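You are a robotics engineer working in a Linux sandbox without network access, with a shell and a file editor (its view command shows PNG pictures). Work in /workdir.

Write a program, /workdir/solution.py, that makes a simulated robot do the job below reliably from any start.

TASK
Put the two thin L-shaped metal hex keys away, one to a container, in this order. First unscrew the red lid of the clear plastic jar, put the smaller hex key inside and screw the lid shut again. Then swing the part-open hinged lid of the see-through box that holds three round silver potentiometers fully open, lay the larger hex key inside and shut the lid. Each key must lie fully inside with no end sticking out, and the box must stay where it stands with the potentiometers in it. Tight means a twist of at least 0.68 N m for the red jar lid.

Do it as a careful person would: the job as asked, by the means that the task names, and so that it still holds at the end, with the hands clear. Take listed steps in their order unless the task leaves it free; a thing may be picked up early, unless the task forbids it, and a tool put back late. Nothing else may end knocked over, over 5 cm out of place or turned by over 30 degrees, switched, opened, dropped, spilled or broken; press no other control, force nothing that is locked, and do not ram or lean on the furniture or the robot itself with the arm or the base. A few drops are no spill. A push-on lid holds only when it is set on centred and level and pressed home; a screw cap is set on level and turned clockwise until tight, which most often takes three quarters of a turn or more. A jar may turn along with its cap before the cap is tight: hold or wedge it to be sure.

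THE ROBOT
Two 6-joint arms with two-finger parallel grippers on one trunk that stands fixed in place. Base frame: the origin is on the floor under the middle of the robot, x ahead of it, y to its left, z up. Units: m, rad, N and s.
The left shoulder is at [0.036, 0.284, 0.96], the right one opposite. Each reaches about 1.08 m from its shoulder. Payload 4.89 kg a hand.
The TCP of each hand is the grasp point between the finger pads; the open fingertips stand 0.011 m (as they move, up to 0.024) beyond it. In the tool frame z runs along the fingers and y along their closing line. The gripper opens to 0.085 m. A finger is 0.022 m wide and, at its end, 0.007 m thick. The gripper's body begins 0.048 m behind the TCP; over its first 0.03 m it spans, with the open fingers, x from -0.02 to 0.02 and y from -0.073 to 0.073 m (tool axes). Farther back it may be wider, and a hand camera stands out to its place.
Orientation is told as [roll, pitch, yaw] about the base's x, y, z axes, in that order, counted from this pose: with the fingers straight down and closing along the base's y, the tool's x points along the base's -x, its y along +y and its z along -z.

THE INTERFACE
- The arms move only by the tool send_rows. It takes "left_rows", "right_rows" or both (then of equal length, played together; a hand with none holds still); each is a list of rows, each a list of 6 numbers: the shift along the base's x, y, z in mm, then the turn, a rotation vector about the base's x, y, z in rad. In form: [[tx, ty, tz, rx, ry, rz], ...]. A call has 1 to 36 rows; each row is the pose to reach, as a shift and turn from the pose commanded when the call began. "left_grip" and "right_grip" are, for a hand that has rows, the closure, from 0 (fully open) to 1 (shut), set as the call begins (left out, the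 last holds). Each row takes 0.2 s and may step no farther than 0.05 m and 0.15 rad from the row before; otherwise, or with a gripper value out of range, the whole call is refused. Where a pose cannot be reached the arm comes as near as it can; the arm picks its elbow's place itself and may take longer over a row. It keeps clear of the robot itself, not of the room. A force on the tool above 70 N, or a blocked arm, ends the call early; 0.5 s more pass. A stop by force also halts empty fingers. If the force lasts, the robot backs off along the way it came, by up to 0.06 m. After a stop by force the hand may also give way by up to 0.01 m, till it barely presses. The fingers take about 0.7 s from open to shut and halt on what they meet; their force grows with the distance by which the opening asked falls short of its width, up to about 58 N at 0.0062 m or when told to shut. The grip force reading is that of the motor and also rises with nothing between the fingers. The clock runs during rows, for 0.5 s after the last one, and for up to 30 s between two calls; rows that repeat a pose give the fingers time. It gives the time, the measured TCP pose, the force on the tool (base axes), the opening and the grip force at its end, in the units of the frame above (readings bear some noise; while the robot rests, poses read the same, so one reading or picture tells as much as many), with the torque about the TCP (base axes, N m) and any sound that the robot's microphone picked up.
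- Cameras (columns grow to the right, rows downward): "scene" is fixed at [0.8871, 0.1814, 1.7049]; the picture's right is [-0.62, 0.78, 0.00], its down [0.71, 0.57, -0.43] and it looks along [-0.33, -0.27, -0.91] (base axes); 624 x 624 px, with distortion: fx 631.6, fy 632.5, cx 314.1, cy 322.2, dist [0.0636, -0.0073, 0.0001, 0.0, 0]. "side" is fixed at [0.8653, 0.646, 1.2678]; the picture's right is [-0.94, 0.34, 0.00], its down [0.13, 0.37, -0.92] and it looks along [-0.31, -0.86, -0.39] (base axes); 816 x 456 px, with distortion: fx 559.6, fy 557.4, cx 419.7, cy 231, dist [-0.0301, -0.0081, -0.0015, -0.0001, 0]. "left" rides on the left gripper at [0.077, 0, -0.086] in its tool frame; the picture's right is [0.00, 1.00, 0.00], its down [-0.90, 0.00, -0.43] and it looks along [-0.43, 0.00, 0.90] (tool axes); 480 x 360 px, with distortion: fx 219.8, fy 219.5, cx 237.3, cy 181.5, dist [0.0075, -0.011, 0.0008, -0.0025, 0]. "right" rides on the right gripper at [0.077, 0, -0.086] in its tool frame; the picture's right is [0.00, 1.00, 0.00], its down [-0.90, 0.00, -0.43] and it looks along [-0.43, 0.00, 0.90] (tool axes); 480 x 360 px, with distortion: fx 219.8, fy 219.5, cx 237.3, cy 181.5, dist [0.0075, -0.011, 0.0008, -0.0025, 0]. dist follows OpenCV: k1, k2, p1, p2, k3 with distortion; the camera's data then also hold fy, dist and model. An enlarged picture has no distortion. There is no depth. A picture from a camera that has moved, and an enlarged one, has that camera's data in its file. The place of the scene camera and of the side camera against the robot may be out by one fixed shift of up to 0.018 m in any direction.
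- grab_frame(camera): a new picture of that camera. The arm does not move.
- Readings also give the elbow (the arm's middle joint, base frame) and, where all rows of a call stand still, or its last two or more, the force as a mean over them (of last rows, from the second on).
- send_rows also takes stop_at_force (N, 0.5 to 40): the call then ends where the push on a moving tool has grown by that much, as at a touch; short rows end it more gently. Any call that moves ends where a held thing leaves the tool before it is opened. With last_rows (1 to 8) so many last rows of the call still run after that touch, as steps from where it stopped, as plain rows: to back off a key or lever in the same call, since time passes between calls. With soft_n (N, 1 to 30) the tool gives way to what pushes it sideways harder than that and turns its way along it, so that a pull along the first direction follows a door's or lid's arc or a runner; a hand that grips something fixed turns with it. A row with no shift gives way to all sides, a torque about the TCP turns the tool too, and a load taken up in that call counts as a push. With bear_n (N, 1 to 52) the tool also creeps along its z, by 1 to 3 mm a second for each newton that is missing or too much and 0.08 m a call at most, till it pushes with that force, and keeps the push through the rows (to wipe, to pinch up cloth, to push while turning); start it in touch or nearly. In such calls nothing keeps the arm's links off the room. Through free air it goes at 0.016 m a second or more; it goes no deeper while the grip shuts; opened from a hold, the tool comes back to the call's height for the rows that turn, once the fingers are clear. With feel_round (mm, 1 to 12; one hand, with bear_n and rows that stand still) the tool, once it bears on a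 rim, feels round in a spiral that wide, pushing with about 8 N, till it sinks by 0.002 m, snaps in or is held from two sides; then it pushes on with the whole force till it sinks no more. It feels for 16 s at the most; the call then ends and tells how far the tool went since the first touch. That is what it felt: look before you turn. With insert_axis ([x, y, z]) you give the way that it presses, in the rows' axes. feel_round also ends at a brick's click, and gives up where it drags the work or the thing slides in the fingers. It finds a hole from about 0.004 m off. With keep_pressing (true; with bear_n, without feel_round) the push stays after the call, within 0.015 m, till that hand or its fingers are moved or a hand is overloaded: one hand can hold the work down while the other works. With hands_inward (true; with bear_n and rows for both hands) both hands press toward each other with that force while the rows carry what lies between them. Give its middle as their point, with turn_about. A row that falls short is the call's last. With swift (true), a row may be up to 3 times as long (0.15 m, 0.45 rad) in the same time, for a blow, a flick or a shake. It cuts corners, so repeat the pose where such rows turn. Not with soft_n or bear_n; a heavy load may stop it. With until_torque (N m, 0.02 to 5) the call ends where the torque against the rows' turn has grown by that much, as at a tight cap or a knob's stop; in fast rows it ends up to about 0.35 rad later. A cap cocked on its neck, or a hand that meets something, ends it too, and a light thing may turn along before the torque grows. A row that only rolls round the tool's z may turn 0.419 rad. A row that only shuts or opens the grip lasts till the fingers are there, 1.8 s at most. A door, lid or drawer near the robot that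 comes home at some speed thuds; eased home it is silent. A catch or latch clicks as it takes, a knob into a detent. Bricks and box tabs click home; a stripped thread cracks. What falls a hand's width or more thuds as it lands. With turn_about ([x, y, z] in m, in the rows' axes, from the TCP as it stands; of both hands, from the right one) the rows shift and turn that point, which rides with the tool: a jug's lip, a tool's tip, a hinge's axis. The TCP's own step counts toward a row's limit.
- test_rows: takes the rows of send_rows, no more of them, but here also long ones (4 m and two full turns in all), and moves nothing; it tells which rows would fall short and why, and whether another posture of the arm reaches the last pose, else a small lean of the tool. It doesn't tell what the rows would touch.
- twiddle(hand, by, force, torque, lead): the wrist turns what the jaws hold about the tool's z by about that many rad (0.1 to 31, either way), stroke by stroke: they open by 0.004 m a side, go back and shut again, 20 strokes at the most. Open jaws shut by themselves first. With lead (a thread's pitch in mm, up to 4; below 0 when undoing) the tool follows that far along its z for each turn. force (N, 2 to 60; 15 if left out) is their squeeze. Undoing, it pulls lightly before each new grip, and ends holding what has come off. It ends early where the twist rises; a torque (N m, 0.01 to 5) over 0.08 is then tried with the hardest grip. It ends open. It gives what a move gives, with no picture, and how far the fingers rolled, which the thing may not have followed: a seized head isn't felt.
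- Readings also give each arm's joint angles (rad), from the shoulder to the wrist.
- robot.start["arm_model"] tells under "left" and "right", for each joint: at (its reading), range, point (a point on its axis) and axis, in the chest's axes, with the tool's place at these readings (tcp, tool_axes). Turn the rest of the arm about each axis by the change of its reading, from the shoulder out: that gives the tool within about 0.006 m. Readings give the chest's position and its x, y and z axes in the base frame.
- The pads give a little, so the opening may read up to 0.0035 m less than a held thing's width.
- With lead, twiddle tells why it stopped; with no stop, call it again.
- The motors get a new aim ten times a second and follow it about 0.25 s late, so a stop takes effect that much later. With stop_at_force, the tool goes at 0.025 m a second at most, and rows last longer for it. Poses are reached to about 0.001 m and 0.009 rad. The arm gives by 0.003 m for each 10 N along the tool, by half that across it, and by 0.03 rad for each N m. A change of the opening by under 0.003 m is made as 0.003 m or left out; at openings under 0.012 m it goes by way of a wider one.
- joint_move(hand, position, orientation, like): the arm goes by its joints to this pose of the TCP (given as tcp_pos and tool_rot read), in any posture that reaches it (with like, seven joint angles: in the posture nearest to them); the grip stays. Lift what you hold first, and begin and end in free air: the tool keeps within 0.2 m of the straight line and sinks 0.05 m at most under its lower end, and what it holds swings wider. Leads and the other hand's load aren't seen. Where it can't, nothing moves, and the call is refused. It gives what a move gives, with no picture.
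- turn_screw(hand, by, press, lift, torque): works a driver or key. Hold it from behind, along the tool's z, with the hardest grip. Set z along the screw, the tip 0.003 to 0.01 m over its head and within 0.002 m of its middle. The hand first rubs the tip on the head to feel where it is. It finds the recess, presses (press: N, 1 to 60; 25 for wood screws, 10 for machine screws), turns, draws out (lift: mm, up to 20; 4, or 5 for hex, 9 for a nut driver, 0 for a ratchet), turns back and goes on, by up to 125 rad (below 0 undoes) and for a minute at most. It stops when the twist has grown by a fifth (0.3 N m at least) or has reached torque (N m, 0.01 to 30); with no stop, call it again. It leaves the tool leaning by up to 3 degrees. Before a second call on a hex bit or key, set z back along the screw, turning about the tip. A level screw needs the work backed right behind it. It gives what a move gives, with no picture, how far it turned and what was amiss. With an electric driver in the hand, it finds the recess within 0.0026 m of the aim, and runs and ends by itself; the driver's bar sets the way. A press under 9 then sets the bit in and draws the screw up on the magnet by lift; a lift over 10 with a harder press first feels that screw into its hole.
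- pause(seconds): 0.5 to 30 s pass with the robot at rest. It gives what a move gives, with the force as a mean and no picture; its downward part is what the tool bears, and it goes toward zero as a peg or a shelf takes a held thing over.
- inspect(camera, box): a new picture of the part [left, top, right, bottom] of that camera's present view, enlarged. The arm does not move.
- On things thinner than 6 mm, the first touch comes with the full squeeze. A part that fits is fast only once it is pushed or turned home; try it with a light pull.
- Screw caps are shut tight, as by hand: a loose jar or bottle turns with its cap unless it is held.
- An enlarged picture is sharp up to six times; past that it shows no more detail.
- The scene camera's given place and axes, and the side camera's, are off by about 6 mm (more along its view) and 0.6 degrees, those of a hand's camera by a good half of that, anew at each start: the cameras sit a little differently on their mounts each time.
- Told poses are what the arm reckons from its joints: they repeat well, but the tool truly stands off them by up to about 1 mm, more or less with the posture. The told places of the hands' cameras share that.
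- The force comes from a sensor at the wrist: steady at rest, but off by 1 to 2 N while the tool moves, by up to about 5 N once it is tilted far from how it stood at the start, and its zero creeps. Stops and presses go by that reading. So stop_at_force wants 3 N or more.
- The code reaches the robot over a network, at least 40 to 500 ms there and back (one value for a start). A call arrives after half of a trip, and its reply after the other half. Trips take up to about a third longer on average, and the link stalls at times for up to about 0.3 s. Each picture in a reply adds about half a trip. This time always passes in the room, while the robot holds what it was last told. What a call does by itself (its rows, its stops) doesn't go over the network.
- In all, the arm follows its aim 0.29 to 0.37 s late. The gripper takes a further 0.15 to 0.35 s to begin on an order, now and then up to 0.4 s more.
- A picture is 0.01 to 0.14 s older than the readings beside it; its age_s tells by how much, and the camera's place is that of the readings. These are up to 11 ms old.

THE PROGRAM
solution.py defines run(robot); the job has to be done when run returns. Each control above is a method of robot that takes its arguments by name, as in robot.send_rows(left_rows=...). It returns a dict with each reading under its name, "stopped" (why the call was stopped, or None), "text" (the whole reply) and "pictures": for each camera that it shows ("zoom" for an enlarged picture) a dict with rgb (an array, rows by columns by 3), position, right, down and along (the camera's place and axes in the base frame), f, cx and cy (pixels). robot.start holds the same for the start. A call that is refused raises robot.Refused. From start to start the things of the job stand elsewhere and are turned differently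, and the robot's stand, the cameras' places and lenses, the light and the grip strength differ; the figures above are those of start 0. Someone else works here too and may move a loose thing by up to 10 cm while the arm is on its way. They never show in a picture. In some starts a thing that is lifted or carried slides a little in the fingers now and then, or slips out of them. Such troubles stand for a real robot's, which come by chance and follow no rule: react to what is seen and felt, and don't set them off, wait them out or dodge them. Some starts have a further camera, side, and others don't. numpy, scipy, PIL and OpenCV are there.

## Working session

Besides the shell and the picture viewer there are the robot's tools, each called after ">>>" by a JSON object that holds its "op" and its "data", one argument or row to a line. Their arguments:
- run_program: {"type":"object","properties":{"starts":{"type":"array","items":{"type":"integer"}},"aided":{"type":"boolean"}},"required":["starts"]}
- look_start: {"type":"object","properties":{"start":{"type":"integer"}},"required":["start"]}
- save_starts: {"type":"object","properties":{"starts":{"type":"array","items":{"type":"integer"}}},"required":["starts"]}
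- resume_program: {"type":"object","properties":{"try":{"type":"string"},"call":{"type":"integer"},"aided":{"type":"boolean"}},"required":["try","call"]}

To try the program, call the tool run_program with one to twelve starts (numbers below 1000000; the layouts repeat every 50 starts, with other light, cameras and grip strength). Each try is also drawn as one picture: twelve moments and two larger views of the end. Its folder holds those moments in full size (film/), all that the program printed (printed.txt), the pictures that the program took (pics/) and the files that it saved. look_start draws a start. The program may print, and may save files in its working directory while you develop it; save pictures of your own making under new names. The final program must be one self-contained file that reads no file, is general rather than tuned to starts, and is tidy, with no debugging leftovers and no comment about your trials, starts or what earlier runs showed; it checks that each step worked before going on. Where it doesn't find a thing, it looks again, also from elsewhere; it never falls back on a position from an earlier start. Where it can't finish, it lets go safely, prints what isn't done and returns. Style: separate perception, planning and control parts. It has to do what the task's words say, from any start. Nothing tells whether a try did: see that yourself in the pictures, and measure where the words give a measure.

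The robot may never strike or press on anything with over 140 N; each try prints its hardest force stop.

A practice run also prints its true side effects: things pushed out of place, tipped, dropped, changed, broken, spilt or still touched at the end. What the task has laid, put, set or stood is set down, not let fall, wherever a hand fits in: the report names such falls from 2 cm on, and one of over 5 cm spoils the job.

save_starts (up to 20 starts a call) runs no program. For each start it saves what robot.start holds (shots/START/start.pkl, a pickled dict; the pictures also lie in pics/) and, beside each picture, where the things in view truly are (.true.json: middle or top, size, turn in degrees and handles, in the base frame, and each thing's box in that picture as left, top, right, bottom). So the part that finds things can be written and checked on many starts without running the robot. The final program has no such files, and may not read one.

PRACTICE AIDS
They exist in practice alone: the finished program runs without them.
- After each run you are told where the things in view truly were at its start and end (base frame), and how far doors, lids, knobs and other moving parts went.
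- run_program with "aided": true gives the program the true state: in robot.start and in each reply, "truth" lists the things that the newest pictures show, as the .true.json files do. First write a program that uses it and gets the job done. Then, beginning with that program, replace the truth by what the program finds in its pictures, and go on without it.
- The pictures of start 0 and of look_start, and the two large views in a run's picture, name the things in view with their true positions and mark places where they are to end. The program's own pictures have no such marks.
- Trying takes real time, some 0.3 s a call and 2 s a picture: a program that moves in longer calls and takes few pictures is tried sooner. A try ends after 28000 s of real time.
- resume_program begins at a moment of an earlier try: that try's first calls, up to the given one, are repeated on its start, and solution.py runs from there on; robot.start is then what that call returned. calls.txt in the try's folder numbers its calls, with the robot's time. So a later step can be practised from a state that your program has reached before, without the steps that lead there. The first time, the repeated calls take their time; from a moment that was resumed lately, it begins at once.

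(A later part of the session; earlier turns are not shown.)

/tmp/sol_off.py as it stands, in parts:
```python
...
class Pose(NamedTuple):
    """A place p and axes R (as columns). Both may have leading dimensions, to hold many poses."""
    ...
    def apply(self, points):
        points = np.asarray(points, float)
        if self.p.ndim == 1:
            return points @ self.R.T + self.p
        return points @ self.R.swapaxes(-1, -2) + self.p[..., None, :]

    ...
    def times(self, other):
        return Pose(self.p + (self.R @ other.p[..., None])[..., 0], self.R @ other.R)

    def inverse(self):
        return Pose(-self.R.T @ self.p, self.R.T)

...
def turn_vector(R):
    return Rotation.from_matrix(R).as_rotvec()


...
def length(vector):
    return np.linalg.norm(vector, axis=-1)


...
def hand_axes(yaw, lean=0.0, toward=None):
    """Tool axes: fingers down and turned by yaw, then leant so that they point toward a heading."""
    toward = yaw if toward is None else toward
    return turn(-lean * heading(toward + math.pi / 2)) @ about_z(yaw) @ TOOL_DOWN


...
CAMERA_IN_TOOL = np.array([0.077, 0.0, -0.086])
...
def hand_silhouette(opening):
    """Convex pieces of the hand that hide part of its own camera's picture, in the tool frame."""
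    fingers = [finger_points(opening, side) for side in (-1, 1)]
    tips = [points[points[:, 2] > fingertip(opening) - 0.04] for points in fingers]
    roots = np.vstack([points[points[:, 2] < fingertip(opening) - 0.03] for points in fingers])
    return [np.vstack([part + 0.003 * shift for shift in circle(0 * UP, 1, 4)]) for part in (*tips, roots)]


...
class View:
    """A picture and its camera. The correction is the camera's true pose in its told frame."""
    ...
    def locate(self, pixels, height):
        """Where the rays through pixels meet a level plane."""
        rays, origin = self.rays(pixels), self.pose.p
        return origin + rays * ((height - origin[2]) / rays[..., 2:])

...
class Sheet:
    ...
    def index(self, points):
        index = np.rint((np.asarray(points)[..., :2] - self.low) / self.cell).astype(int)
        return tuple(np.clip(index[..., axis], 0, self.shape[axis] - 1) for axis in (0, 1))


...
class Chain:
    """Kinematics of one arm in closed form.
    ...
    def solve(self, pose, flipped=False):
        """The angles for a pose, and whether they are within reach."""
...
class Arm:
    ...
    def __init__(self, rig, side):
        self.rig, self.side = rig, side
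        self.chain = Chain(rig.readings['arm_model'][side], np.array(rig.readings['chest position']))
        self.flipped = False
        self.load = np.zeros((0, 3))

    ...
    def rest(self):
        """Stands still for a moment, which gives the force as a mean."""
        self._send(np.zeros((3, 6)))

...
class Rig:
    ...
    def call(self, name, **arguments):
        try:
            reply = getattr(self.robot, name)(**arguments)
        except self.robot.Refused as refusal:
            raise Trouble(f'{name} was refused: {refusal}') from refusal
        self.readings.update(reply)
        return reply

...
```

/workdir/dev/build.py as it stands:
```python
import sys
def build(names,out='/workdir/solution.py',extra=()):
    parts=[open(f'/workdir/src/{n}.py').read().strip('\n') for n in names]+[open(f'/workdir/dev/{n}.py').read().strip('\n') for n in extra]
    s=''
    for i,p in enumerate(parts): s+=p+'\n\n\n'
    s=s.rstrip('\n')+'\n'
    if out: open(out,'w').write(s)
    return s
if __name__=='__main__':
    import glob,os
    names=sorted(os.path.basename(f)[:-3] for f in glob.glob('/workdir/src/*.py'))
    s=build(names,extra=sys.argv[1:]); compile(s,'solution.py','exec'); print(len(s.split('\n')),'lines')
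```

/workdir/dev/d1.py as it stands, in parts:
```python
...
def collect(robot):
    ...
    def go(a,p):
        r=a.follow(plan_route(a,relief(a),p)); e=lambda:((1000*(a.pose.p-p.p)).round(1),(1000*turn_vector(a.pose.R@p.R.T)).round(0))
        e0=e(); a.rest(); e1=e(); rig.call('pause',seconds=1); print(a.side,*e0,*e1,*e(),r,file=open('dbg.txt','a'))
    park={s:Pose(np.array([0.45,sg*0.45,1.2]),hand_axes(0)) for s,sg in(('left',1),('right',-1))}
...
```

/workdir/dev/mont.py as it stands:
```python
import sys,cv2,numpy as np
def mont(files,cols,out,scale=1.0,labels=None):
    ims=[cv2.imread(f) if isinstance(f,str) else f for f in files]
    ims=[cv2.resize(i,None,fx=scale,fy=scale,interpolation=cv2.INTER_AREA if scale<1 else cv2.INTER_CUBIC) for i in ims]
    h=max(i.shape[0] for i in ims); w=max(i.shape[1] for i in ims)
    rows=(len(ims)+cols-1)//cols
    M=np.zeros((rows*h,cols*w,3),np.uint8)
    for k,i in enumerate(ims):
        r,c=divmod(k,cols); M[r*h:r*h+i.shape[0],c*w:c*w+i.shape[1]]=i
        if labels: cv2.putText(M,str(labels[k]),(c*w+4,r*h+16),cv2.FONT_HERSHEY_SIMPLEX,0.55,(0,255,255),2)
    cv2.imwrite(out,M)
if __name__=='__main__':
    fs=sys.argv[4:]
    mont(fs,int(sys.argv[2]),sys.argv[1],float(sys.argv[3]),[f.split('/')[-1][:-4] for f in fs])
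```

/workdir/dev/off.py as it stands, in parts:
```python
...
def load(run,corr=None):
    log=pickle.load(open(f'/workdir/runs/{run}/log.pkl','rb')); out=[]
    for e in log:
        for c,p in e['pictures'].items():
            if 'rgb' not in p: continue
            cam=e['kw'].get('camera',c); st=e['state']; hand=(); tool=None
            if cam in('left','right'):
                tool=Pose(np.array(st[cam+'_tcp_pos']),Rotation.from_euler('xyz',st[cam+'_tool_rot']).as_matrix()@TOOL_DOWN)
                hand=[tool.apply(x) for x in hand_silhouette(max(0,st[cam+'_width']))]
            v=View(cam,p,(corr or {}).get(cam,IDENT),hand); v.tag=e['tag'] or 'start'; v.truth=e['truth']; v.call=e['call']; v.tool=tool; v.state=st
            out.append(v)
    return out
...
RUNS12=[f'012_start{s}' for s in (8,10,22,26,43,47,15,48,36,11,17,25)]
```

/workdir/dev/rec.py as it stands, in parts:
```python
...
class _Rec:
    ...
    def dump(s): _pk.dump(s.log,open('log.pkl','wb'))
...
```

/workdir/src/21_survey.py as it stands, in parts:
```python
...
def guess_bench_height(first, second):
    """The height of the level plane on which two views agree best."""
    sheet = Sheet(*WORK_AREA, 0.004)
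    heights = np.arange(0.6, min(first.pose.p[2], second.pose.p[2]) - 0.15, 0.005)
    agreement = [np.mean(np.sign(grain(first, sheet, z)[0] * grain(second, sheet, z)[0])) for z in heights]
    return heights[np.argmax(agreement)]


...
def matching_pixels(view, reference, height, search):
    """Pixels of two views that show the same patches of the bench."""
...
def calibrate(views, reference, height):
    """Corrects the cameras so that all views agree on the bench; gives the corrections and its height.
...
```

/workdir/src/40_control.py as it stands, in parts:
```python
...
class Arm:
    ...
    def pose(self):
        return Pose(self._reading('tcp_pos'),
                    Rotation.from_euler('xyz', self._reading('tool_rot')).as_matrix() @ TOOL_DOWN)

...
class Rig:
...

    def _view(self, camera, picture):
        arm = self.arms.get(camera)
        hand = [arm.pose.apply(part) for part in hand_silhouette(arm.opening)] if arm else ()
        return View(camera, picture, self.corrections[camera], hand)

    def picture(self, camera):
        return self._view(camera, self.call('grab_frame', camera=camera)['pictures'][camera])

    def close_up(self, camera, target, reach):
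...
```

>>> {"op": "run_program", "data": {
  "starts": [3,27,33,20,42,45],
  "aided": true
}}

```text
start 3: the program crashed; ended at 122 s after 69 calls; force stops 0; side effects: none; picture: runs/013_start3/film.png
truly, at the start (base frame, m): plastic jar middle [0.82, -0.17, 0.903], turned -90.0 degrees; small hex key middle [0.91, -0.075, 0.862], turned 101.0 degrees; clear box lid middle [0.831, 0.03, 0.922], turned to 49.7 degrees (shut 0.0, open 120.0); large hex key middle [0.689, 0.03, 0.862], turned 92.0 degrees; clear parts box middle [0.82, 0.03, 0.878], turned -90.0 degrees; red jar lid middle [0.82, -0.17, 0.94], turned -90.0 degrees
truly, at the end (base frame, m): plastic jar middle [0.82, -0.17, 0.903], turned -90.0 degrees; small hex key middle [0.91, -0.075, 0.862], turned 101.0 degrees; clear box lid middle [0.831, 0.03, 0.922], turned to 49.7 degrees (shut 0.0, open 120.0); large hex key middle [0.689, 0.03, 0.862], turned 92.0 degrees; clear parts box middle [0.82, 0.03, 0.878], turned -90.0 degrees; long clamp handle middle [0.603, 0.627, 1.015], turned to -100.0 degrees (shut -540.0, open 1440.0); red jar lid middle [0.82, -0.17, 0.94], turned -90.0 degrees; long clamp head middle [0.611, 0.62, 0.947], slid to 0.0 (shut -0.04, open 0.039); router battery middle [1.025, -0.08, 1.05], turned -90.0 degrees; router switch middle [0.986, -0.08, 0.989], turned to -12.0 degrees (shut -12.0, open 12.0); long clamp jaw middle [0.596, 0.63, 0.911], slid to -0.0005 (shut -0.003, open 0.008); potentiometer shaft middle [0.823, 0.0, 0.887], turned to -0.0 degrees (shut 0.0, open 300.0); router motor middle [1.025, -0.08, 0.961], slid to -0.0 (shut 0.0, open 0.022); potentiometer shaft middle [0.823, 0.031, 0.887], turned to 0.0 degrees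 (shut 0.0, open 300.0); volume potentiometer middle [0.82, -0.001, 0.873], turned -74.0 degrees; vice jaw middle [0.621, 0.42, 0.812], slid to -0.0 (shut 0.0, open 0.1)
truly, parts that move: clear box lid turns from 0 (shut) to 120 (open) degrees: 49.7 at the start, 49.7 to 49.7 on the way, 49.7 at the end; long clamp handle turns from -540 (shut) to 1440 (open) degrees: -100 at the start, -100 to -100 on the way, -100 at the end; long clamp head slides from -40 (shut) to 39 (open) mm: 0 at the start, 0 to 0 on the way, 0 at the end; long clamp jaw slides from -3 (shut) to 8 (open) mm: -0.5 at the start, -0.5 to -0.5 on the way, -0.5 at the end; vice jaw slides from 0 (shut) to 100 (open) mm: -0 at the start, -0 to -0 on the way, -0 at the end; potentiometer shaft turns from 0 (shut) to 300 (open) degrees: -0 at the start, -0 to -0 on the way, -0 at the end; potentiometer shaft turns from 0 (shut) to 300 (open) degrees: 0 at the start, 0 to 0 on the way, 0 at the end; potentiometer shaft turns from 0 (shut) to 300 (open) degrees: -0 at the start, -0 to -0 on the way, -0 at the end
Traceback (most recent call last):
  File "solution.py", line 699, in run
    try: collect(robot)
         ~~~~~~~^^^^^^^
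  File "solution.py", line 723, in collect
    go(a,Pose(np.array([x,y,z]),hand_axes(sg*radians(yaw),radians(lean),0)))
    ~~^^^^^^^^^^^^^^^^^^^^^^^^^^^^^^^^^^^^^^^^^^^^^^^^^^^^^^^^^^^^^^^^^^^^^^
  File "solution.py", line 709, in go
    r=a.follow(plan_route(a,relief(a),p)); e=lambda:((1000*(a.pose.p-p.p)).round(1),(1000*turn_vector(a.pose.R@p.R.T)).round(0))
               ~~~~~~~~~~^^^^^^^^^^^^^^^
  File "solution.py", line 517, in plan_route
    raise Trouble(f'the {arm.side} arm does not reach {goal.p.round(3)}')
<run_path>.Trouble: the right arm does not reach [ 0.74 -0.24  1.25]

start 27: the program crashed; ended at 113 s after 72 calls; force stops 0; side effects: none; picture: runs/013_start27/film.png
truly, at the start (base frame, m): plastic jar middle [0.82, -0.12, 0.903], turned -90.0 degrees; small hex key middle [0.898, 0.052, 0.862], turned 156.0 degrees; clear box lid middle [0.831, 0.08, 0.922], turned to 49.7 degrees (shut 0.0, open 120.0); large hex key middle [0.723, 0.209, 0.862], turned 141.0 degrees; clear parts box middle [0.82, 0.08, 0.878], turned -90.0 degrees; red jar lid middle [0.82, -0.12, 0.94], turned -90.0 degrees; tape hook middle [0.743, 0.402, 0.872], slid to -0.0 (shut 0.0, open 0.045)
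truly, at the end (base frame, m): plastic jar middle [0.82, -0.12, 0.903], turned -90.0 degrees; small hex key middle [0.898, 0.052, 0.862], turned 156.0 degrees; clear box lid middle [0.831, 0.08, 0.922], turned to 49.7 degrees (shut 0.0, open 120.0); large hex key middle [0.723, 0.209, 0.862], turned 141.0 degrees; clear parts box middle [0.82, 0.08, 0.878], turned -90.0 degrees; red jar lid middle [0.82, -0.12, 0.94], turned -90.0 degrees; router battery middle [1.025, -0.03, 1.05], turned -90.0 degrees; router switch middle [0.986, -0.03, 0.989], turned to -12.0 degrees (shut -12.0, open 12.0); vice jaw middle [0.621, 0.47, 0.812], slid to -0.0 (shut 0.0, open 0.1); router motor middle [1.025, -0.03, 0.961], slid to -0.0 (shut 0.0, open 0.022); potentiometer shaft middle [0.823, 0.05, 0.887], turned to -0.0 degrees (shut 0.0, open 300.0); tape hook middle [0.743, 0.402, 0.872], slid to -0.0 (shut 0.0, open 0.045); volume potentiometer middle [0.82, 0.049, 0.873], turned -74.0 degrees; potentiometer shaft middle [0.823, 0.081, 0.887], turned to 0.0 degrees (shut 0.0, open 300.0)
truly, parts that move: clear box lid turns from 0 (shut) to 120 (open) degrees: 49.7 at the start, 49.7 to 49.7 on the way, 49.7 at the end; tape hook slides from 0 (shut) to 45 (open) mm: -0 at the start, -0 to -0 on the way, -0 at the end; long clamp head slides from -40 (shut) to 39 (open) mm: 0 at the start, 0 to 0 on the way, 0 at the end; long clamp jaw slides from -3 (shut) to 8 (open) mm: -0.5 at the start, -0.5 to -0.5 on the way, -0.5 at the end; vice jaw slides from 0 (shut) to 100 (open) mm: -0 at the start, -0 to -0 on the way, -0 at the end; potentiometer shaft turns from 0 (shut) to 300 (open) degrees: -0 at the start, -0 to -0 on the way, -0 at the end; potentiometer shaft turns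 from 0 (shut) to 300 (open) degrees: 0 at the start, 0 to 0 on the way, 0 at the end; potentiometer shaft turns from 0 (shut) to 300 (open) degrees: -0 at the start, -0 to -0 on the way, -0 at the end
Traceback (most recent call last):
  File "solution.py", line 699, in run
    try: collect(robot)
         ~~~~~~~^^^^^^^
  File "solution.py", line 723, in collect
    go(a,Pose(np.array([x,y,z]),hand_axes(sg*radians(yaw),radians(lean),0)))
    ~~^^^^^^^^^^^^^^^^^^^^^^^^^^^^^^^^^^^^^^^^^^^^^^^^^^^^^^^^^^^^^^^^^^^^^^
  File "solution.py", line 709, in go
    r=a.follow(plan_route(a,relief(a),p)); e=lambda:((1000*(a.pose.p-p.p)).round(1),(1000*turn_vector(a.pose.R@p.R.T)).round(0))
               ~~~~~~~~~~^^^^^^^^^^^^^^^
  File "solution.py", line 517, in plan_route
    raise Trouble(f'the {arm.side} arm does not reach {goal.p.round(3)}')
<run_path>.Trouble: the right arm does not reach [ 0.74 -0.24  1.25]

start 33: the program crashed; ended at 123 s after 69 calls; force stops 0; side effects: none; picture: runs/013_start33/film.png
truly, at the start (base frame, m): plastic jar middle [0.82, -0.17, 0.903], turned -90.0 degrees; small hex key middle [0.913, -0.121, 0.862], turned -52.0 degrees; clear box lid middle [0.831, 0.03, 0.922], turned to 49.7 degrees (shut 0.0, open 120.0); large hex key middle [0.857, 0.158, 0.862], turned -170.0 degrees; clear parts box middle [0.82, 0.03, 0.878], turned -90.0 degrees; red jar lid middle [0.82, -0.17, 0.94], turned -90.0 degrees
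truly, at the end (base frame, m): plastic jar middle [0.82, -0.17, 0.903], turned -90.0 degrees; small hex key middle [0.913, -0.121, 0.862], turned -52.0 degrees; clear box lid middle [0.831, 0.03, 0.922], turned to 49.7 degrees (shut 0.0, open 120.0); large hex key middle [0.857, 0.158, 0.862], turned -170.0 degrees; clear parts box middle [0.82, 0.03, 0.878], turned -90.0 degrees; red jar lid middle [0.82, -0.17, 0.94], turned -90.0 degrees; router battery middle [1.025, -0.08, 1.05], turned -90.0 degrees; router switch middle [0.986, -0.08, 0.989], turned to -12.0 degrees (shut -12.0, open 12.0); long clamp jaw middle [0.596, 0.63, 0.911], slid to -0.0005 (shut -0.003, open 0.008); potentiometer shaft middle [0.823, 0.0, 0.887], turned to -0.0 degrees (shut 0.0, open 300.0); router motor middle [1.025, -0.08, 0.961], slid to -0.0 (shut 0.0, open 0.022); potentiometer shaft middle [0.823, 0.031, 0.887], turned to 0.0 degrees (shut 0.0, open 300.0); volume potentiometer middle [0.82, -0.001, 0.873], turned -74.0 degrees; vice jaw middle [0.621, 0.42, 0.812], slid to -0.0 (shut 0.0, open 0.1); volume potentiometer middle [0.82, 0.03, 0.873], turned -82.0 degrees; potentiometer shaft middle [0.823, 0.062, 0.887], turned to -0.0 degrees (shut 0.0, open 300.0)
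truly, parts that move: clear box lid turns from 0 (shut) to 120 (open) degrees: 49.7 at the start, 49.7 to 49.7 on the way, 49.7 at the end; long clamp head slides from -40 (shut) to 39 (open) mm: 0 at the start, 0 to 0 on the way, 0 at the end; long clamp jaw slides from -3 (shut) to 8 (open) mm: -0.5 at the start, -0.5 to -0.5 on the way, -0.5 at the end; vice jaw slides from 0 (shut) to 100 (open) mm: -0 at the start, -0 to -0 on the way, -0 at the end; potentiometer shaft turns from 0 (shut) to 300 (open) degrees: -0 at the start, -0 to -0 on the way, -0 at the end; potentiometer shaft turns from 0 (shut) to 300 (open) degrees: 0 at the start, 0 to 0 on the way, 0 at the end; potentiometer shaft turns from 0 (shut) to 300 (open) degrees: -0 at the start, -0 to -0 on the way, -0 at the end; tape hook slides from 0 (shut) to 45 (open) mm: -0 at the start, -0 to -0 on the way, -0 at the end
Traceback (most recent call last):
  File "solution.py", line 699, in run
    try: collect(robot)
         ~~~~~~~^^^^^^^
  File "solution.py", line 723, in collect
    go(a,Pose(np.array([x,y,z]),hand_axes(sg*radians(yaw),radians(lean),0)))
    ~~^^^^^^^^^^^^^^^^^^^^^^^^^^^^^^^^^^^^^^^^^^^^^^^^^^^^^^^^^^^^^^^^^^^^^^
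  File "solution.py", line 709, in go
    r=a.follow(plan_route(a,relief(a),p)); e=lambda:((1000*(a.pose.p-p.p)).round(1),(1000*turn_vector(a.pose.R@p.R.T)).round(0))
               ~~~~~~~~~~^^^^^^^^^^^^^^^
  File "solution.py", line 517, in plan_route
    raise Trouble(f'the {arm.side} arm does not reach {goal.p.round(3)}')
<run_path>.Trouble: the right arm does not reach [ 0.74 -0.24  1.25]

start 20: the program crashed; ended at 111 s after 68 calls; force stops 0; side effects: none; picture: runs/013_start20/film.png
truly, at the start (base frame, m): plastic jar middle [0.77, -0.17, 0.903], turned -90.0 degrees; small hex key middle [0.776, -0.078, 0.862], turned 103.0 degrees; clear box lid middle [0.781, 0.03, 0.922], turned to 49.7 degrees (shut 0.0, open 120.0); large hex key middle [0.654, 0.012, 0.862], turned -6.0 degrees; clear parts box middle [0.77, 0.03, 0.878], turned -90.0 degrees; red jar lid middle [0.77, -0.17, 0.94], turned -90.0 degrees; potentiometer shaft middle [0.773, 0.062, 0.887], turned to -0.0 degrees (shut 0.0, open 300.0); tape hook middle [0.693, 0.352, 0.872], slid to -0.0 (shut 0.0, open 0.045); potentiometer shaft middle [0.773, 0.031, 0.887], turned to 0.0 degrees (shut 0.0, open 300.0); volume potentiometer middle [0.77, 0.062, 0.873], turned -90.0 degrees; potentiometer shaft middle [0.773, 0.0, 0.887], turned to -0.0 degrees (shut 0.0, open 300.0); volume potentiometer middle [0.77, 0.03, 0.873], turned -82.0 degrees; volume potentiometer middle [0.77, -0.001, 0.873], turned -74.0 degrees; small tape measure middle [0.715, 0.384, 0.873], turned -90.0 degrees; vice jaw middle [0.571, 0.42, 0.812], slid to -0.0 (shut 0.0, open 0.1)
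truly, at the end (base frame, m): plastic jar middle [0.77, -0.17, 0.903], turned -90.0 degrees; small hex key middle [0.776, -0.078, 0.862], turned 103.0 degrees; clear box lid middle [0.781, 0.03, 0.922], turned to 49.7 degrees (shut 0.0, open 120.0); large hex key middle [0.654, 0.012, 0.862], turned -6.0 degrees; clear parts box middle [0.77, 0.03, 0.878], turned -90.0 degrees; red jar lid middle [0.77, -0.17, 0.94], turned -90.0 degrees; router battery middle [0.975, -0.08, 1.05], turned -90.0 degrees; router switch middle [0.936, -0.08, 0.989], turned to -12.0 degrees (shut -12.0, open 12.0); long clamp jaw middle [0.546, 0.63, 0.911], slid to -0.0005 (shut -0.003, open 0.008); router motor middle [0.975, -0.08, 0.961], slid to -0.0 (shut 0.0, open 0.022); potentiometer shaft middle [0.773, 0.0, 0.887], turned to -0.0 degrees (shut 0.0, open 300.0); vice jaw middle [0.571, 0.42, 0.812], slid to -0.0 (shut 0.0, open 0.1); potentiometer shaft middle [0.773, 0.031, 0.887], turned to 0.0 degrees (shut 0.0, open 300.0); volume potentiometer middle [0.77, -0.001, 0.873], turned -74.0 degrees; tape hook middle [0.693, 0.352, 0.872], slid to -0.0 (shut 0.0, open 0.045); volume potentiometer middle [0.77, 0.03, 0.873], turned -82.0 degrees
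truly, parts that move: clear box lid turns from 0 (shut) to 120 (open) degrees: 49.7 at the start, 49.7 to 49.7 on the way, 49.7 at the end; potentiometer shaft turns from 0 (shut) to 300 (open) degrees: -0 at the start, -0 to -0 on the way, -0 at the end; tape hook slides from 0 (shut) to 45 (open) mm: -0 at the start, -0 to -0 on the way, -0 at the end; potentiometer shaft turns from 0 (shut) to 300 (open) degrees: 0 at the start, 0 to 0 on the way, 0 at the end; potentiometer shaft turns from 0 (shut) to 300 (open) degrees: -0 at the start, -0 to -0 on the way, -0 at the end; vice jaw slides from 0 (shut) to 100 (open) mm: -0 at the start, -0 to -0 on the way, -0 at the end; potentiometer shaft turns from 0 (shut) to 300 (open) degrees: -0 at the start, -0 to -0 on the way, -0 at the end; tester switch turns from -12 (shut) to 12 (open) degrees: -12 at the start, -12 to -12 on the way, -12 at the end
Traceback (most recent call last):
  File "solution.py", line 699, in run
    try: collect(robot)
         ~~~~~~~^^^^^^^
  File "solution.py", line 723, in collect
    go(a,Pose(np.array([x,y,z]),hand_axes(sg*radians(yaw),radians(lean),0)))
    ~~^^^^^^^^^^^^^^^^^^^^^^^^^^^^^^^^^^^^^^^^^^^^^^^^^^^^^^^^^^^^^^^^^^^^^^
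  File "solution.py", line 709, in go
    r=a.follow(plan_route(a,relief(a),p)); e=lambda:((1000*(a.pose.p-p.p)).round(1),(1000*turn_vector(a.pose.R@p.R.T)).round(0))
               ~~~~~~~~~~^^^^^^^^^^^^^^^
  File "solution.py", line 517, in plan_route
    raise Trouble(f'the {arm.side} arm does not reach {goal.p.round(3)}')
<run_path>.Trouble: the right arm does not reach [ 0.74 -0.24  1.25]

start 42: the program crashed; ended at 111 s after 72 calls; force stops 0; side effects: none; picture: runs/013_start42/film.png
truly, at the start (base frame, m): plastic jar middle [0.87, -0.12, 0.903], turned -90.0 degrees; small hex key middle [0.795, 0.056, 0.862], turned -25.0 degrees; clear box lid middle [0.881, 0.08, 0.922], turned to 49.7 degrees (shut 0.0, open 120.0); large hex key middle [0.757, 0.237, 0.862], turned -144.0 degrees; clear parts box middle [0.87, 0.08, 0.878], turned -90.0 degrees
truly, at the end (base frame, m): plastic jar middle [0.87, -0.12, 0.903], turned -90.0 degrees; small hex key middle [0.795, 0.056, 0.862], turned -25.0 degrees; clear box lid middle [0.881, 0.08, 0.922], turned to 49.7 degrees (shut 0.0, open 120.0); large hex key middle [0.757, 0.237, 0.862], turned -144.0 degrees; clear parts box middle [0.87, 0.08, 0.878], turned -90.0 degrees; red jar lid middle [0.87, -0.12, 0.94], turned -90.0 degrees; router battery middle [1.075, -0.03, 1.05], turned -90.0 degrees; router switch middle [1.036, -0.03, 0.989], turned to -12.0 degrees (shut -12.0, open 12.0); potentiometer shaft middle [0.873, 0.05, 0.887], turned to -0.0 degrees (shut 0.0, open 300.0); vice jaw middle [0.671, 0.47, 0.812], slid to -0.0 (shut 0.0, open 0.1)
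truly, parts that move: clear box lid turns from 0 (shut) to 120 (open) degrees: 49.7 at the start, 49.7 to 49.7 on the way, 49.7 at the end; long clamp head slides from -40 (shut) to 39 (open) mm: 0 at the start, 0 to 0 on the way, 0 at the end; long clamp jaw slides from -3 (shut) to 8 (open) mm: -0.5 at the start, -0.5 to -0.5 on the way, -0.5 at the end; vice jaw slides from 0 (shut) to 100 (open) mm: -0 at the start, -0 to -0 on the way, -0 at the end; potentiometer shaft turns from 0 (shut) to 300 (open) degrees: -0 at the start, -0 to -0 on the way, -0 at the end; potentiometer shaft turns from 0 (shut) to 300 (open) degrees: 0 at the start, 0 to 0 on the way, 0 at the end; potentiometer shaft turns from 0 (shut) to 300 (open) degrees: -0 at the start, -0 to -0 on the way, -0 at the end; tape hook slides from 0 (shut) to 45 (open) mm: -0 at the start, -0 to -0 on the way, -0 at the end
Traceback (most recent call last):
  File "solution.py", line 699, in run
    try: collect(robot)
         ~~~~~~~^^^^^^^
  File "solution.py", line 723, in collect
    go(a,Pose(np.array([x,y,z]),hand_axes(sg*radians(yaw),radians(lean),0)))
    ~~^^^^^^^^^^^^^^^^^^^^^^^^^^^^^^^^^^^^^^^^^^^^^^^^^^^^^^^^^^^^^^^^^^^^^^
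  File "solution.py", line 709, in go
    r=a.follow(plan_route(a,relief(a),p)); e=lambda:((1000*(a.pose.p-p.p)).round(1),(1000*turn_vector(a.pose.R@p.R.T)).round(0))
               ~~~~~~~~~~^^^^^^^^^^^^^^^
  File "solution.py", line 517, in plan_route
    raise Trouble(f'the {arm.side} arm does not reach {goal.p.round(3)}')
<run_path>.Trouble: the right arm does not reach [ 0.74 -0.24  1.25]

start 45: the program crashed; ended at 100 s after 60 calls; force stops 0; side effects: none; picture: runs/013_start45/film.png
truly, at the start (base frame, m): plastic jar middle [0.77, -0.22, 0.903], turned -90.0 degrees; small hex key middle [0.849, -0.06, 0.862], turned 56.0 degrees; clear box lid middle [0.781, -0.02, 0.922], turned to 49.7 degrees (shut 0.0, open 120.0); large hex key middle [0.671, 0.15, 0.862], turned -144.0 degrees; clear parts box middle [0.77, -0.02, 0.878], turned -90.0 degrees; red jar lid middle [0.77, -0.22, 0.94], turned -90.0 degrees; tape hook middle [0.693, 0.303, 0.872], slid to -0.0 (shut 0.0, open 0.045)
truly, at the end (base frame, m): plastic jar middle [0.77, -0.22, 0.903], turned -90.0 degrees; small hex key middle [0.849, -0.06, 0.862], turned 56.0 degrees; clear box lid middle [0.781, -0.02, 0.922], turned to 49.7 degrees (shut 0.0, open 120.0); large hex key middle [0.671, 0.15, 0.862], turned -144.0 degrees; clear parts box middle [0.77, -0.02, 0.878], turned -90.0 degrees; router battery middle [0.975, -0.13, 1.05], turned -90.0 degrees; red jar lid middle [0.77, -0.22, 0.94], turned -90.0 degrees; router switch middle [0.936, -0.13, 0.989], turned to -12.0 degrees (shut -12.0, open 12.0); long clamp jaw middle [0.546, 0.581, 0.911], slid to -0.0005 (shut -0.003, open 0.008); router motor middle [0.975, -0.13, 0.961], slid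 to -0.0 (shut 0.0, open 0.022); potentiometer shaft middle [0.773, -0.05, 0.887], turned to -0.0 degrees (shut 0.0, open 300.0); potentiometer shaft middle [0.773, -0.019, 0.887], turned to 0.0 degrees (shut 0.0, open 300.0); volume potentiometer middle [0.77, -0.051, 0.873], turned -74.0 degrees; potentiometer shaft middle [0.773, 0.012, 0.887], turned to -0.0 degrees (shut 0.0, open 300.0); volume potentiometer middle [0.77, -0.019, 0.873], turned -82.0 degrees; vice jaw middle [0.571, 0.37, 0.812], slid to -0.0 (shut 0.0, open 0.1)
truly, parts that move: clear box lid turns from 0 (shut) to 120 (open) degrees: 49.7 at the start, 49.7 to 49.7 on the way, 49.7 at the end; tape hook slides from 0 (shut) to 45 (open) mm: -0 at the start, -0 to -0 on the way, -0 at the end; long clamp handle turns from -540 (shut) to 1440 (open) degrees: -100 at the start, -100 to -100 on the way, -100 at the end; long clamp head slides from -40 (shut) to 39 (open) mm: 0 at the start, 0 to 0 on the way, 0 at the end; long clamp jaw slides from -3 (shut) to 8 (open) mm: -0.5 at the start, -0.5 to -0.5 on the way, -0.5 at the end; vice jaw slides from 0 (shut) to 100 (open) mm: -0 at the start, -0 to -0 on the way, -0 at the end; potentiometer shaft turns from 0 (shut) to 300 (open) degrees: -0 at the start, -0 to -0 on the way, -0 at the end; potentiometer shaft turns from 0 (shut) to 300 (open) degrees: 0 at the start, 0 to 0 on the way, 0 at the end
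Traceback (most recent call last):
  File "solution.py", line 699, in run
    try: collect(robot)
         ~~~~~~~^^^^^^^
  File "solution.py", line 723, in collect
    go(a,Pose(np.array([x,y,z]),hand_axes(sg*radians(yaw),radians(lean),0)))
    ~~^^^^^^^^^^^^^^^^^^^^^^^^^^^^^^^^^^^^^^^^^^^^^^^^^^^^^^^^^^^^^^^^^^^^^^
  File "solution.py", line 709, in go
    r=a.follow(plan_route(a,relief(a),p)); e=lambda:((1000*(a.pose.p-p.p)).round(1),(1000*turn_vector(a.pose.R@p.R.T)).round(0))
               ~~~~~~~~~~^^^^^^^^^^^^^^^
  File "solution.py", line 517, in plan_route
    raise Trouble(f'the {arm.side} arm does not reach {goal.p.round(3)}')
<run_path>.Trouble: the right arm does not reach [ 0.74 -0.24  1.25]
```

```bash
cd /workdir && head -14 runs/013_start3/dbg.txt; sed -i 's/-175,35/-155,35/g' dev/d1.py; python - <<'EOF'
import re
p='/workdir/dev/d1.py'; s=open(p).read()
s=s.replace("e0=e(); a.rest(); e1=e(); rig.call('pause',seconds=1); print(a.side,*e0,*e1,*e(),r,file=open('dbg.txt','a'))","a.rest()")
open(p,'w').write(s)
exec(open('/workdir/dev/off.py').read())
st=pickle.load(open('/workdir/shots/0/start.pkl','rb'))
for h,sg in(('left',1),('right',-1)):
    c=Chain(st['arm_model'][h],np.array(st['chest position'])); y0=0.10 if sg>0 else -0.20
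    for x,y,z,yaw,lean in((0.70,y0+sg*0.04,1.2,0,0),(0.70,y0-sg*0.04,1.2,0,0),(0.74,y0,1.12,-90,0),(0.74,y0-sg*0.04,1.25,-155,35),(0.74,y0+sg*0.04,1.25,-155,35)):
        print(h,*c.solve(Pose(np.array([x,y,z]),hand_axes(sg*radians(yaw),radians(lean),0))))
EOF
```

```text
left [-0.3 -0.2  0.3] [0. 0. 0.] [-0.2 -0.2  0.3] [0. 0. 0.] [-0.2 -0.2  0.3] [0. 0. 0.] None
right [-0.1  0.3  0. ] [0. 0. 0.] [0.1 0.3 0. ] [0. 0. 0.] [0.1 0.3 0. ] [0. 0. 0.] None
left [-0.3 -0.1 -0.3] [0. 0. 0.] [-0.2  0.1 -0.3] [0. 0. 0.] [-0.2  0.1 -0.3] [0. 0. 0.] None
left [ 0.4  0.3 -0.1] [0. 0. 0.] [0.3 0.4 0. ] [0. 0. 0.] [0.4 0.4 0. ] [0. 0. 0.] None
left [ 0.1  0.2 -0.1] [ 2.  2. -2.] [0.1 0.2 0. ] [ 2.  2. -2.] [0.1 0.2 0. ] [ 2.  2. -2.] None
left [-0.3 -0.5  0.6] [-0.  4.  1.] [-0.2 -0.4  0.5] [-0.  4.  1.] [-0.2 -0.4  0.5] [-2.  4.  1.] None
left [ 0.2 -0.1  0. ] [-1. -5.  1.] [ 0.2 -0.3  0. ] [-1. -5.  1.] [ 0.2 -0.3  0. ] [-1. -5.  1.] None
left [-0.8  0.5 -0.4] [-1. -5. -2.] [-0.7  0.6 -0.4] [-1. -5. -2.] [-0.7  0.6 -0.4] [-1. -5. -2.] None
left [ 0.6  0.4 -0. ] [-3.  3.  0.] [0.5 0.3 0.1] [-3.  3.  0.] [0.5 0.3 0.1] [-3.  3.  0.] None
left [-0.1 -0.7  0. ] [-2. -5. -2.] [-0.1 -0.6  0. ] [-2. -5. -2.] [-0.1 -0.6 -0.1] [-2. -5. -2.] None
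left [0.2 0.2 0.1] [ 0.  0. -2.] [0.2 0.2 0.1] [ 0.  0. -2.] [0.2 0.2 0.1] [ 0.  0. -2.] None
right [ 0.2 -0.5 -0.3] [0. 0. 0.] [ 0.2 -0.7 -0.2] [0. 0. 0.] [ 0.2 -0.7 -0.2] [0. 0. 0.] None
right [-0.6  0.5  0. ] [0. 0. 0.] [-0.6  0.3  0.1] [0. 0. 0.] [-0.6  0.3  0.1] [0. 0. 0.] None
right [ 0.8  0.2 -0.2] [2. 2. 0.] [ 0.8  0.3 -0.1] [ 2.  2. -2.] [ 0.8  0.3 -0.1] [ 2.  2. -2.] None
left [-0.2193  0.5165  0.7632  0.2911  0.     -0.2193] True
left [-0.3288  0.6494  0.5464  0.375   0.     -0.3288] True
left [-0.2605  0.6343  0.7835  0.153   0.      1.3103] True
left [-0.3792  0.3914  1.0747 -0.4721  0.214   2.3897] True
left [-0.2556  0.2867  1.2213 -0.5327  0.1455  2.4944] True
right [0.0714 0.4123 0.9194 0.2391 0.     0.0714] True
right [0.1909 0.4919 0.8008 0.2781 0.     0.1909] True
right [ 0.1245  0.5208  0.9644  0.0857  0.     -1.4463] True
right [ 0.2231  0.2648  1.2503 -0.5434 -0.1272 -2.5216] True
right [ 0.0842  0.1907  1.3447 -0.5738 -0.0482 -2.6363] True
```

```bash
cd /workdir && cat > /tmp/a.py <<'EOF'
exec(open('/workdir/dev/off.py').read())
for r in ('013_start3','012_start25'):
    V=load(r); print(r)
    for v in V:
        if v.tool is None: continue
        m=v.tool.inverse().times(v.told)
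        a=math.atan2(0.431,0.902); M=np.column_stack([[0,1,0],[-math.cos(a),0,-math.sin(a)],[-math.sin(a),0,math.cos(a)]])
        Rt=v.told.R@M.T
        print(v.camera,v.tag[:6],'cam-implied tcp - read',(1000*(v.told.p-Rt@CAMERA_IN_TOOL-v.tool.p)).round(1),'rot',(1000*turn_vector(Rt@v.tool.R.T)).round(1),' cam tcp',(v.told.p-Rt@CAMERA_IN_TOOL).round(4))
EOF
python /tmp/a.py
```

```text
013_start3
right start cam-implied tcp - read [-0.4 -0.1 -0.9] rot [-1.1 -0.7  0.6]  cam tcp [ 0.5104 -0.231   1.1847]
left start cam-implied tcp - read [ 0.5 -0.3 -0.2] rot [-0.9 -0.3 -0.4]  cam tcp [0.4559 0.1333 1.2294]
left survey cam-implied tcp - read [ 0.4 -0.1 -0. ] rot [-1.3  0.3 -0.3]  cam tcp [0.7002 0.14   1.1997]
left survey cam-implied tcp - read [ 0.8 -0.4  0.2] rot [-1.2  0.4 -0. ]  cam tcp [0.7012 0.06   1.2002]
left survey cam-implied tcp - read [ 0.5 -0.4 -0.1] rot [-0.8 -2.5  0.9]  cam tcp [0.7406 0.0998 1.1199]
left survey cam-implied tcp - read [ 0.3 -0.5 -0.1] rot [-0.1 -2.   0.8]  cam tcp [0.7401 0.0591 1.2504]
left survey cam-implied tcp - read [ 0.4 -0.3 -0.4] rot [-0.9 -2.2  0.5]  cam tcp [0.7406 0.1394 1.2496]
left large  cam-implied tcp - read [ 0.7 -0.4 -0.2] rot [-1.3  0.6 -0.1]  cam tcp [0.7187 0.0118 0.9714]
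left clear  cam-implied tcp - read [ 0.7 -0.4 -0.1] rot [ 0.7 -0.3  0.9]  cam tcp [0.8276 0.0266 1.0124]
left boxsid cam-implied tcp - read [ 0.7 -0.4 -0.1] rot [-0.2 -2.9  0.7]  cam tcp [ 0.8086 -0.0039  1.0078]
right survey cam-implied tcp - read [-0.7  0.  -0.9] rot [-1.4 -0.4  0.4]  cam tcp [ 0.6995 -0.2407  1.1989]
right survey cam-implied tcp - read [-0.6 -0.2 -0.8] rot [-1.3 -0.6  0.7]  cam tcp [ 0.6988 -0.1599  1.1993]
right survey cam-implied tcp - read [-0.6  0.1 -0.8] rot [-2.5 -1.   1.1]  cam tcp [ 0.7402 -0.1996  1.1191]
right survey cam-implied tcp - read [-0.5 -0.2 -0.9] rot [-1.3 -1.6  0.3]  cam tcp [ 0.7389 -0.1604  1.2489]
012_start25
right start cam-implied tcp - read [-0.2 -1.  -1.3] rot [-0.4  1.  -1.4]  cam tcp [ 0.4267 -0.2056  1.2594]
left start cam-implied tcp - read [ 0.6  0.1 -0.1] rot [-0.2  0.6 -0.4]  cam tcp [0.4616 0.1132 1.2201]
left survey cam-implied tcp - read [ 0.4  0.3 -0.1] rot [-0.5  0.  -1.1]  cam tcp [0.6207 0.2299 1.13  ]
left survey cam-implied tcp - read [ 0.5  0.5 -0.2] rot [-0.7  1.3 -2.3]  cam tcp [ 0.6199 -0.0295  1.1296]
left survey cam-implied tcp - read [ 0.1  0.2 -0.1] rot [ 0.1  0.2 -1.1]  cam tcp [0.7809 0.2808 1.1293]
left survey cam-implied tcp - read [ 0.7  0.3 -0.3] rot [-1.1 -0.8 -0.6]  cam tcp [0.7003 0.0302 1.1304]
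left large  cam-implied tcp - read [ 0.5  0.1 -0.3] rot [ 1.4  0.4 -2.1]  cam tcp [0.7542 0.14   0.9712]
right survey cam-implied tcp - read [ 0.1 -1.  -1.4] rot [-0.4  0.9 -0.4]  cam tcp [ 0.6199 -0.331   1.1289]
right survey cam-implied tcp - read [-0.3 -1.1 -1.1] rot [-0.8  0.2 -1.6]  cam tcp [ 0.62   -0.0715  1.1283]
right survey cam-implied tcp - read [-0.3 -0.9 -0.9] rot [-2.1 -0.9 -1.8]  cam tcp [ 0.7796 -0.3806  1.129 ]
right survey cam-implied tcp - read [-0.4 -1.  -1.4] rot [ 1.2 -0.6 -1.3]  cam tcp [ 0.6993 -0.1311  1.1289]
right small  cam-implied tcp - read [-0.3 -1.  -1. ] rot [ 0.5  0.8 -2.4]  cam tcp [ 0.8329 -0.3115  0.9715]
right plasti cam-implied tcp - read [-0.2 -1.  -1.3] rot [ 0.1 -0.4 -1.4]  cam tcp [ 0.8036 -0.2119  1.0774]
right clear  cam-implied tcp - read [ 0.  -0.9 -1.2] rot [-0.4 -0.6 -1.4]  cam tcp [ 0.8007 -0.0033  1.0066]
right boxsid cam-implied tcp - read [-0.4 -0.7 -1.3] rot [-1.7 -0.7 -2.3]  cam tcp [0.7699 0.0141 1.0068]
```

```bash
cd /workdir && python - <<'EOF'
p='src/40_control.py'; s=open(p).read()
a=s.index("    def _view(self"); b=s.index("    def picture(self")
s=s[:a]+'''    def _view(self, camera, picture):
        if camera not in self.arms:
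            return View(camera, picture, self.corrections[camera])
        arm = self.arms[camera]
        return View(camera, {**picture, 'position': arm.pose.apply(CAMERA_IN_TOOL)}, self.corrections[camera],
                    [arm.pose.apply(part) for part in hand_silhouette(arm.opening)])

'''+s[b:]
open(p,'w').write(s)
p='dev/off.py'; s=open(p).read()
s=s.replace("            v=View(cam,p,","                p={**p,'position':tool.apply(CAMERA_IN_TOOL)}\n            v=View(cam,p,")
s+="RUNS13=[f'013_start{s}' for s in (3,27,33,20,42,45)]\n"
open(p,'w').write(s)
EOF
cat > /tmp/a.py <<'EOF'
exec(open('/workdir/dev/off.py').read())
out={}
for r in RUNS12+RUNS13:
    V=load(r); t=time.time()
    S=[v for v in V if v.tag=='survey']; ref=[v for v in V if v.tag=='scene'][0]
    h0=guess_bench_height(S[0],S[1])
    corr,h=calibrate(S,ref,h0); t=time.time()-t
    g=[]
    for v in S:
        a,b=matching_pixels(v,ref,h,0.009); d=(v.locate(a,h)-ref.locate(b,h))[:,:2]*1000; g.append('%d:%.1f'%(len(a),length(np.median(d,0)) if len(a) else 9))
    print(r[9:],'%.3f %.4f %.1fs'%(h0,h,t),' '.join(g),[ (c.p*1000).round(1).tolist() for c in corr.values()][:2])
    out[r]=({k:(c.p,c.R) for k,c in corr.items()},h)
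pickle.dump(out,open('/tmp/cal.pkl','wb'))
EOF
python /tmp/a.py
```

```text
8 0.860 0.8606 7.0s 175:0.2 201:0.2 123:0.0 89:0.1 142:0.3 217:0.2 81:0.0 89:0.1 [[-2.2, -0.9, 0.6], [-3.6, 1.1, -1.0]]
10 0.865 0.8606 6.6s 98:1.1 167:1.1 104:0.9 82:0.9 99:1.3 179:1.0 79:0.9 82:0.9 [[-1.9, -0.6, 6.1], [2.2, 1.7, -2.0]]
22 0.860 0.8596 6.7s 139:0.7 178:0.6 103:0.5 75:0.6 101:0.6 199:0.6 79:0.4 80:0.5 [[2.7, -3.4, 5.3], [3.0, 2.4, -2.1]]
26 0.860 0.8598 6.6s 129:0.1 185:0.2 99:0.2 73:0.3 105:0.3 177:0.2 81:0.2 72:0.0 [[0.9, 3.1, 0.1], [1.8, -1.2, 2.7]]
43 0.860 0.8597 6.6s 100:0.9 155:0.9 50:0.5 81:0.5 154:0.7 167:0.8 83:0.7 81:0.7 [[4.7, -2.6, 0.2], [4.4, 2.1, 8.0]]
47 0.855 0.8599 6.8s 152:0.1 175:0.4 110:0.2 87:0.3 74:0.5 151:0.3 50:0.4 80:0.3 [[1.9, 2.7, -1.2], [-1.2, -1.3, -1.6]]
15 0.855 0.8593 7.1s 131:0.3 191:0.2 96:0.4 69:0.4 111:0.3 194:0.4 79:0.5 67:0.5 [[0.4, 1.3, -4.3], [3.3, 0.6, 4.5]]
48 0.860 0.8596 7.1s 126:0.1 149:0.5 83:0.4 79:0.3 97:0.6 151:0.3 69:0.4 67:0.3 [[4.4, -0.4, 1.1], [3.7, 0.9, -4.7]]
36 0.860 0.8596 6.6s 122:0.3 177:0.1 69:0.1 85:0.2 166:0.2 192:0.2 75:0.1 88:0.1 [[-0.6, 1.5, 2.8], [2.1, -1.8, -2.5]]
11 0.860 0.8600 7.1s 106:0.2 146:0.3 55:0.2 80:0.3 151:0.2 159:0.1 82:0.1 86:0.2 [[-4.6, 2.0, 4.9], [-0.1, -0.3, 3.6]]
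17 0.860 0.8602 6.9s 104:0.4 163:0.4 90:0.2 66:0.4 78:0.5 158:0.4 66:0.2 68:0.2 [[-0.4, -1.7, 1.0], [0.2, 0.5, 0.2]]
25 0.860 0.8588 7.0s 169:0.5 174:0.5 104:0.4 88:0.1 115:0.6 180:0.5 76:0.3 86:0.4 [[1.9, 1.4, 3.9], [0.4, -2.0, 2.3]]
3 0.865 0.8607 8.0s 157:0.3 185:0.2 68:0.3 181:0.0 171:0.0 156:0.1 190:0.2 75:0.2 162:0.1 [[5.4, 1.2, 2.2], [2.6, 4.4, 1.4]]
27 0.865 0.8599 8.2s 155:0.3 189:0.4 84:0.5 213:0.2 183:0.4 143:0.3 184:0.3 83:0.2 215:0.3 [[-0.9, -2.0, 8.0], [-0.3, 1.5, 3.8]]
33 0.860 0.8615 8.2s 111:0.4 141:0.7 75:0.7 171:0.6 148:0.4 176:0.7 194:0.5 74:0.8 176:0.6 [[1.4, 1.0, 1.4], [1.7, -0.9, 0.1]]
20 0.855 0.8600 7.8s 168:0.2 173:0.2 66:0.2 95:0.1 78:0.4 141:0.1 159:0.3 68:0.2 93:0.2 [[3.0, 0.9, -0.9], [-0.5, 0.5, 0.4]]
42 0.855 0.8601 8.6s 165:0.3 193:0.4 74:0.2 304:0.3 277:0.3 174:0.5 204:0.3 78:0.6 300:0.4 [[2.2, -1.7, -2.8], [3.3, 2.5, 4.6]]
45 0.865 0.8604 8.3s 151:0.1 174:0.2 80:0.2 127:0.0 97:0.2 195:0.2 214:0.2 71:0.2 133:0.2 [[1.8, 2.5, 5.6], [-0.4, 3.5, -2.1]]
```

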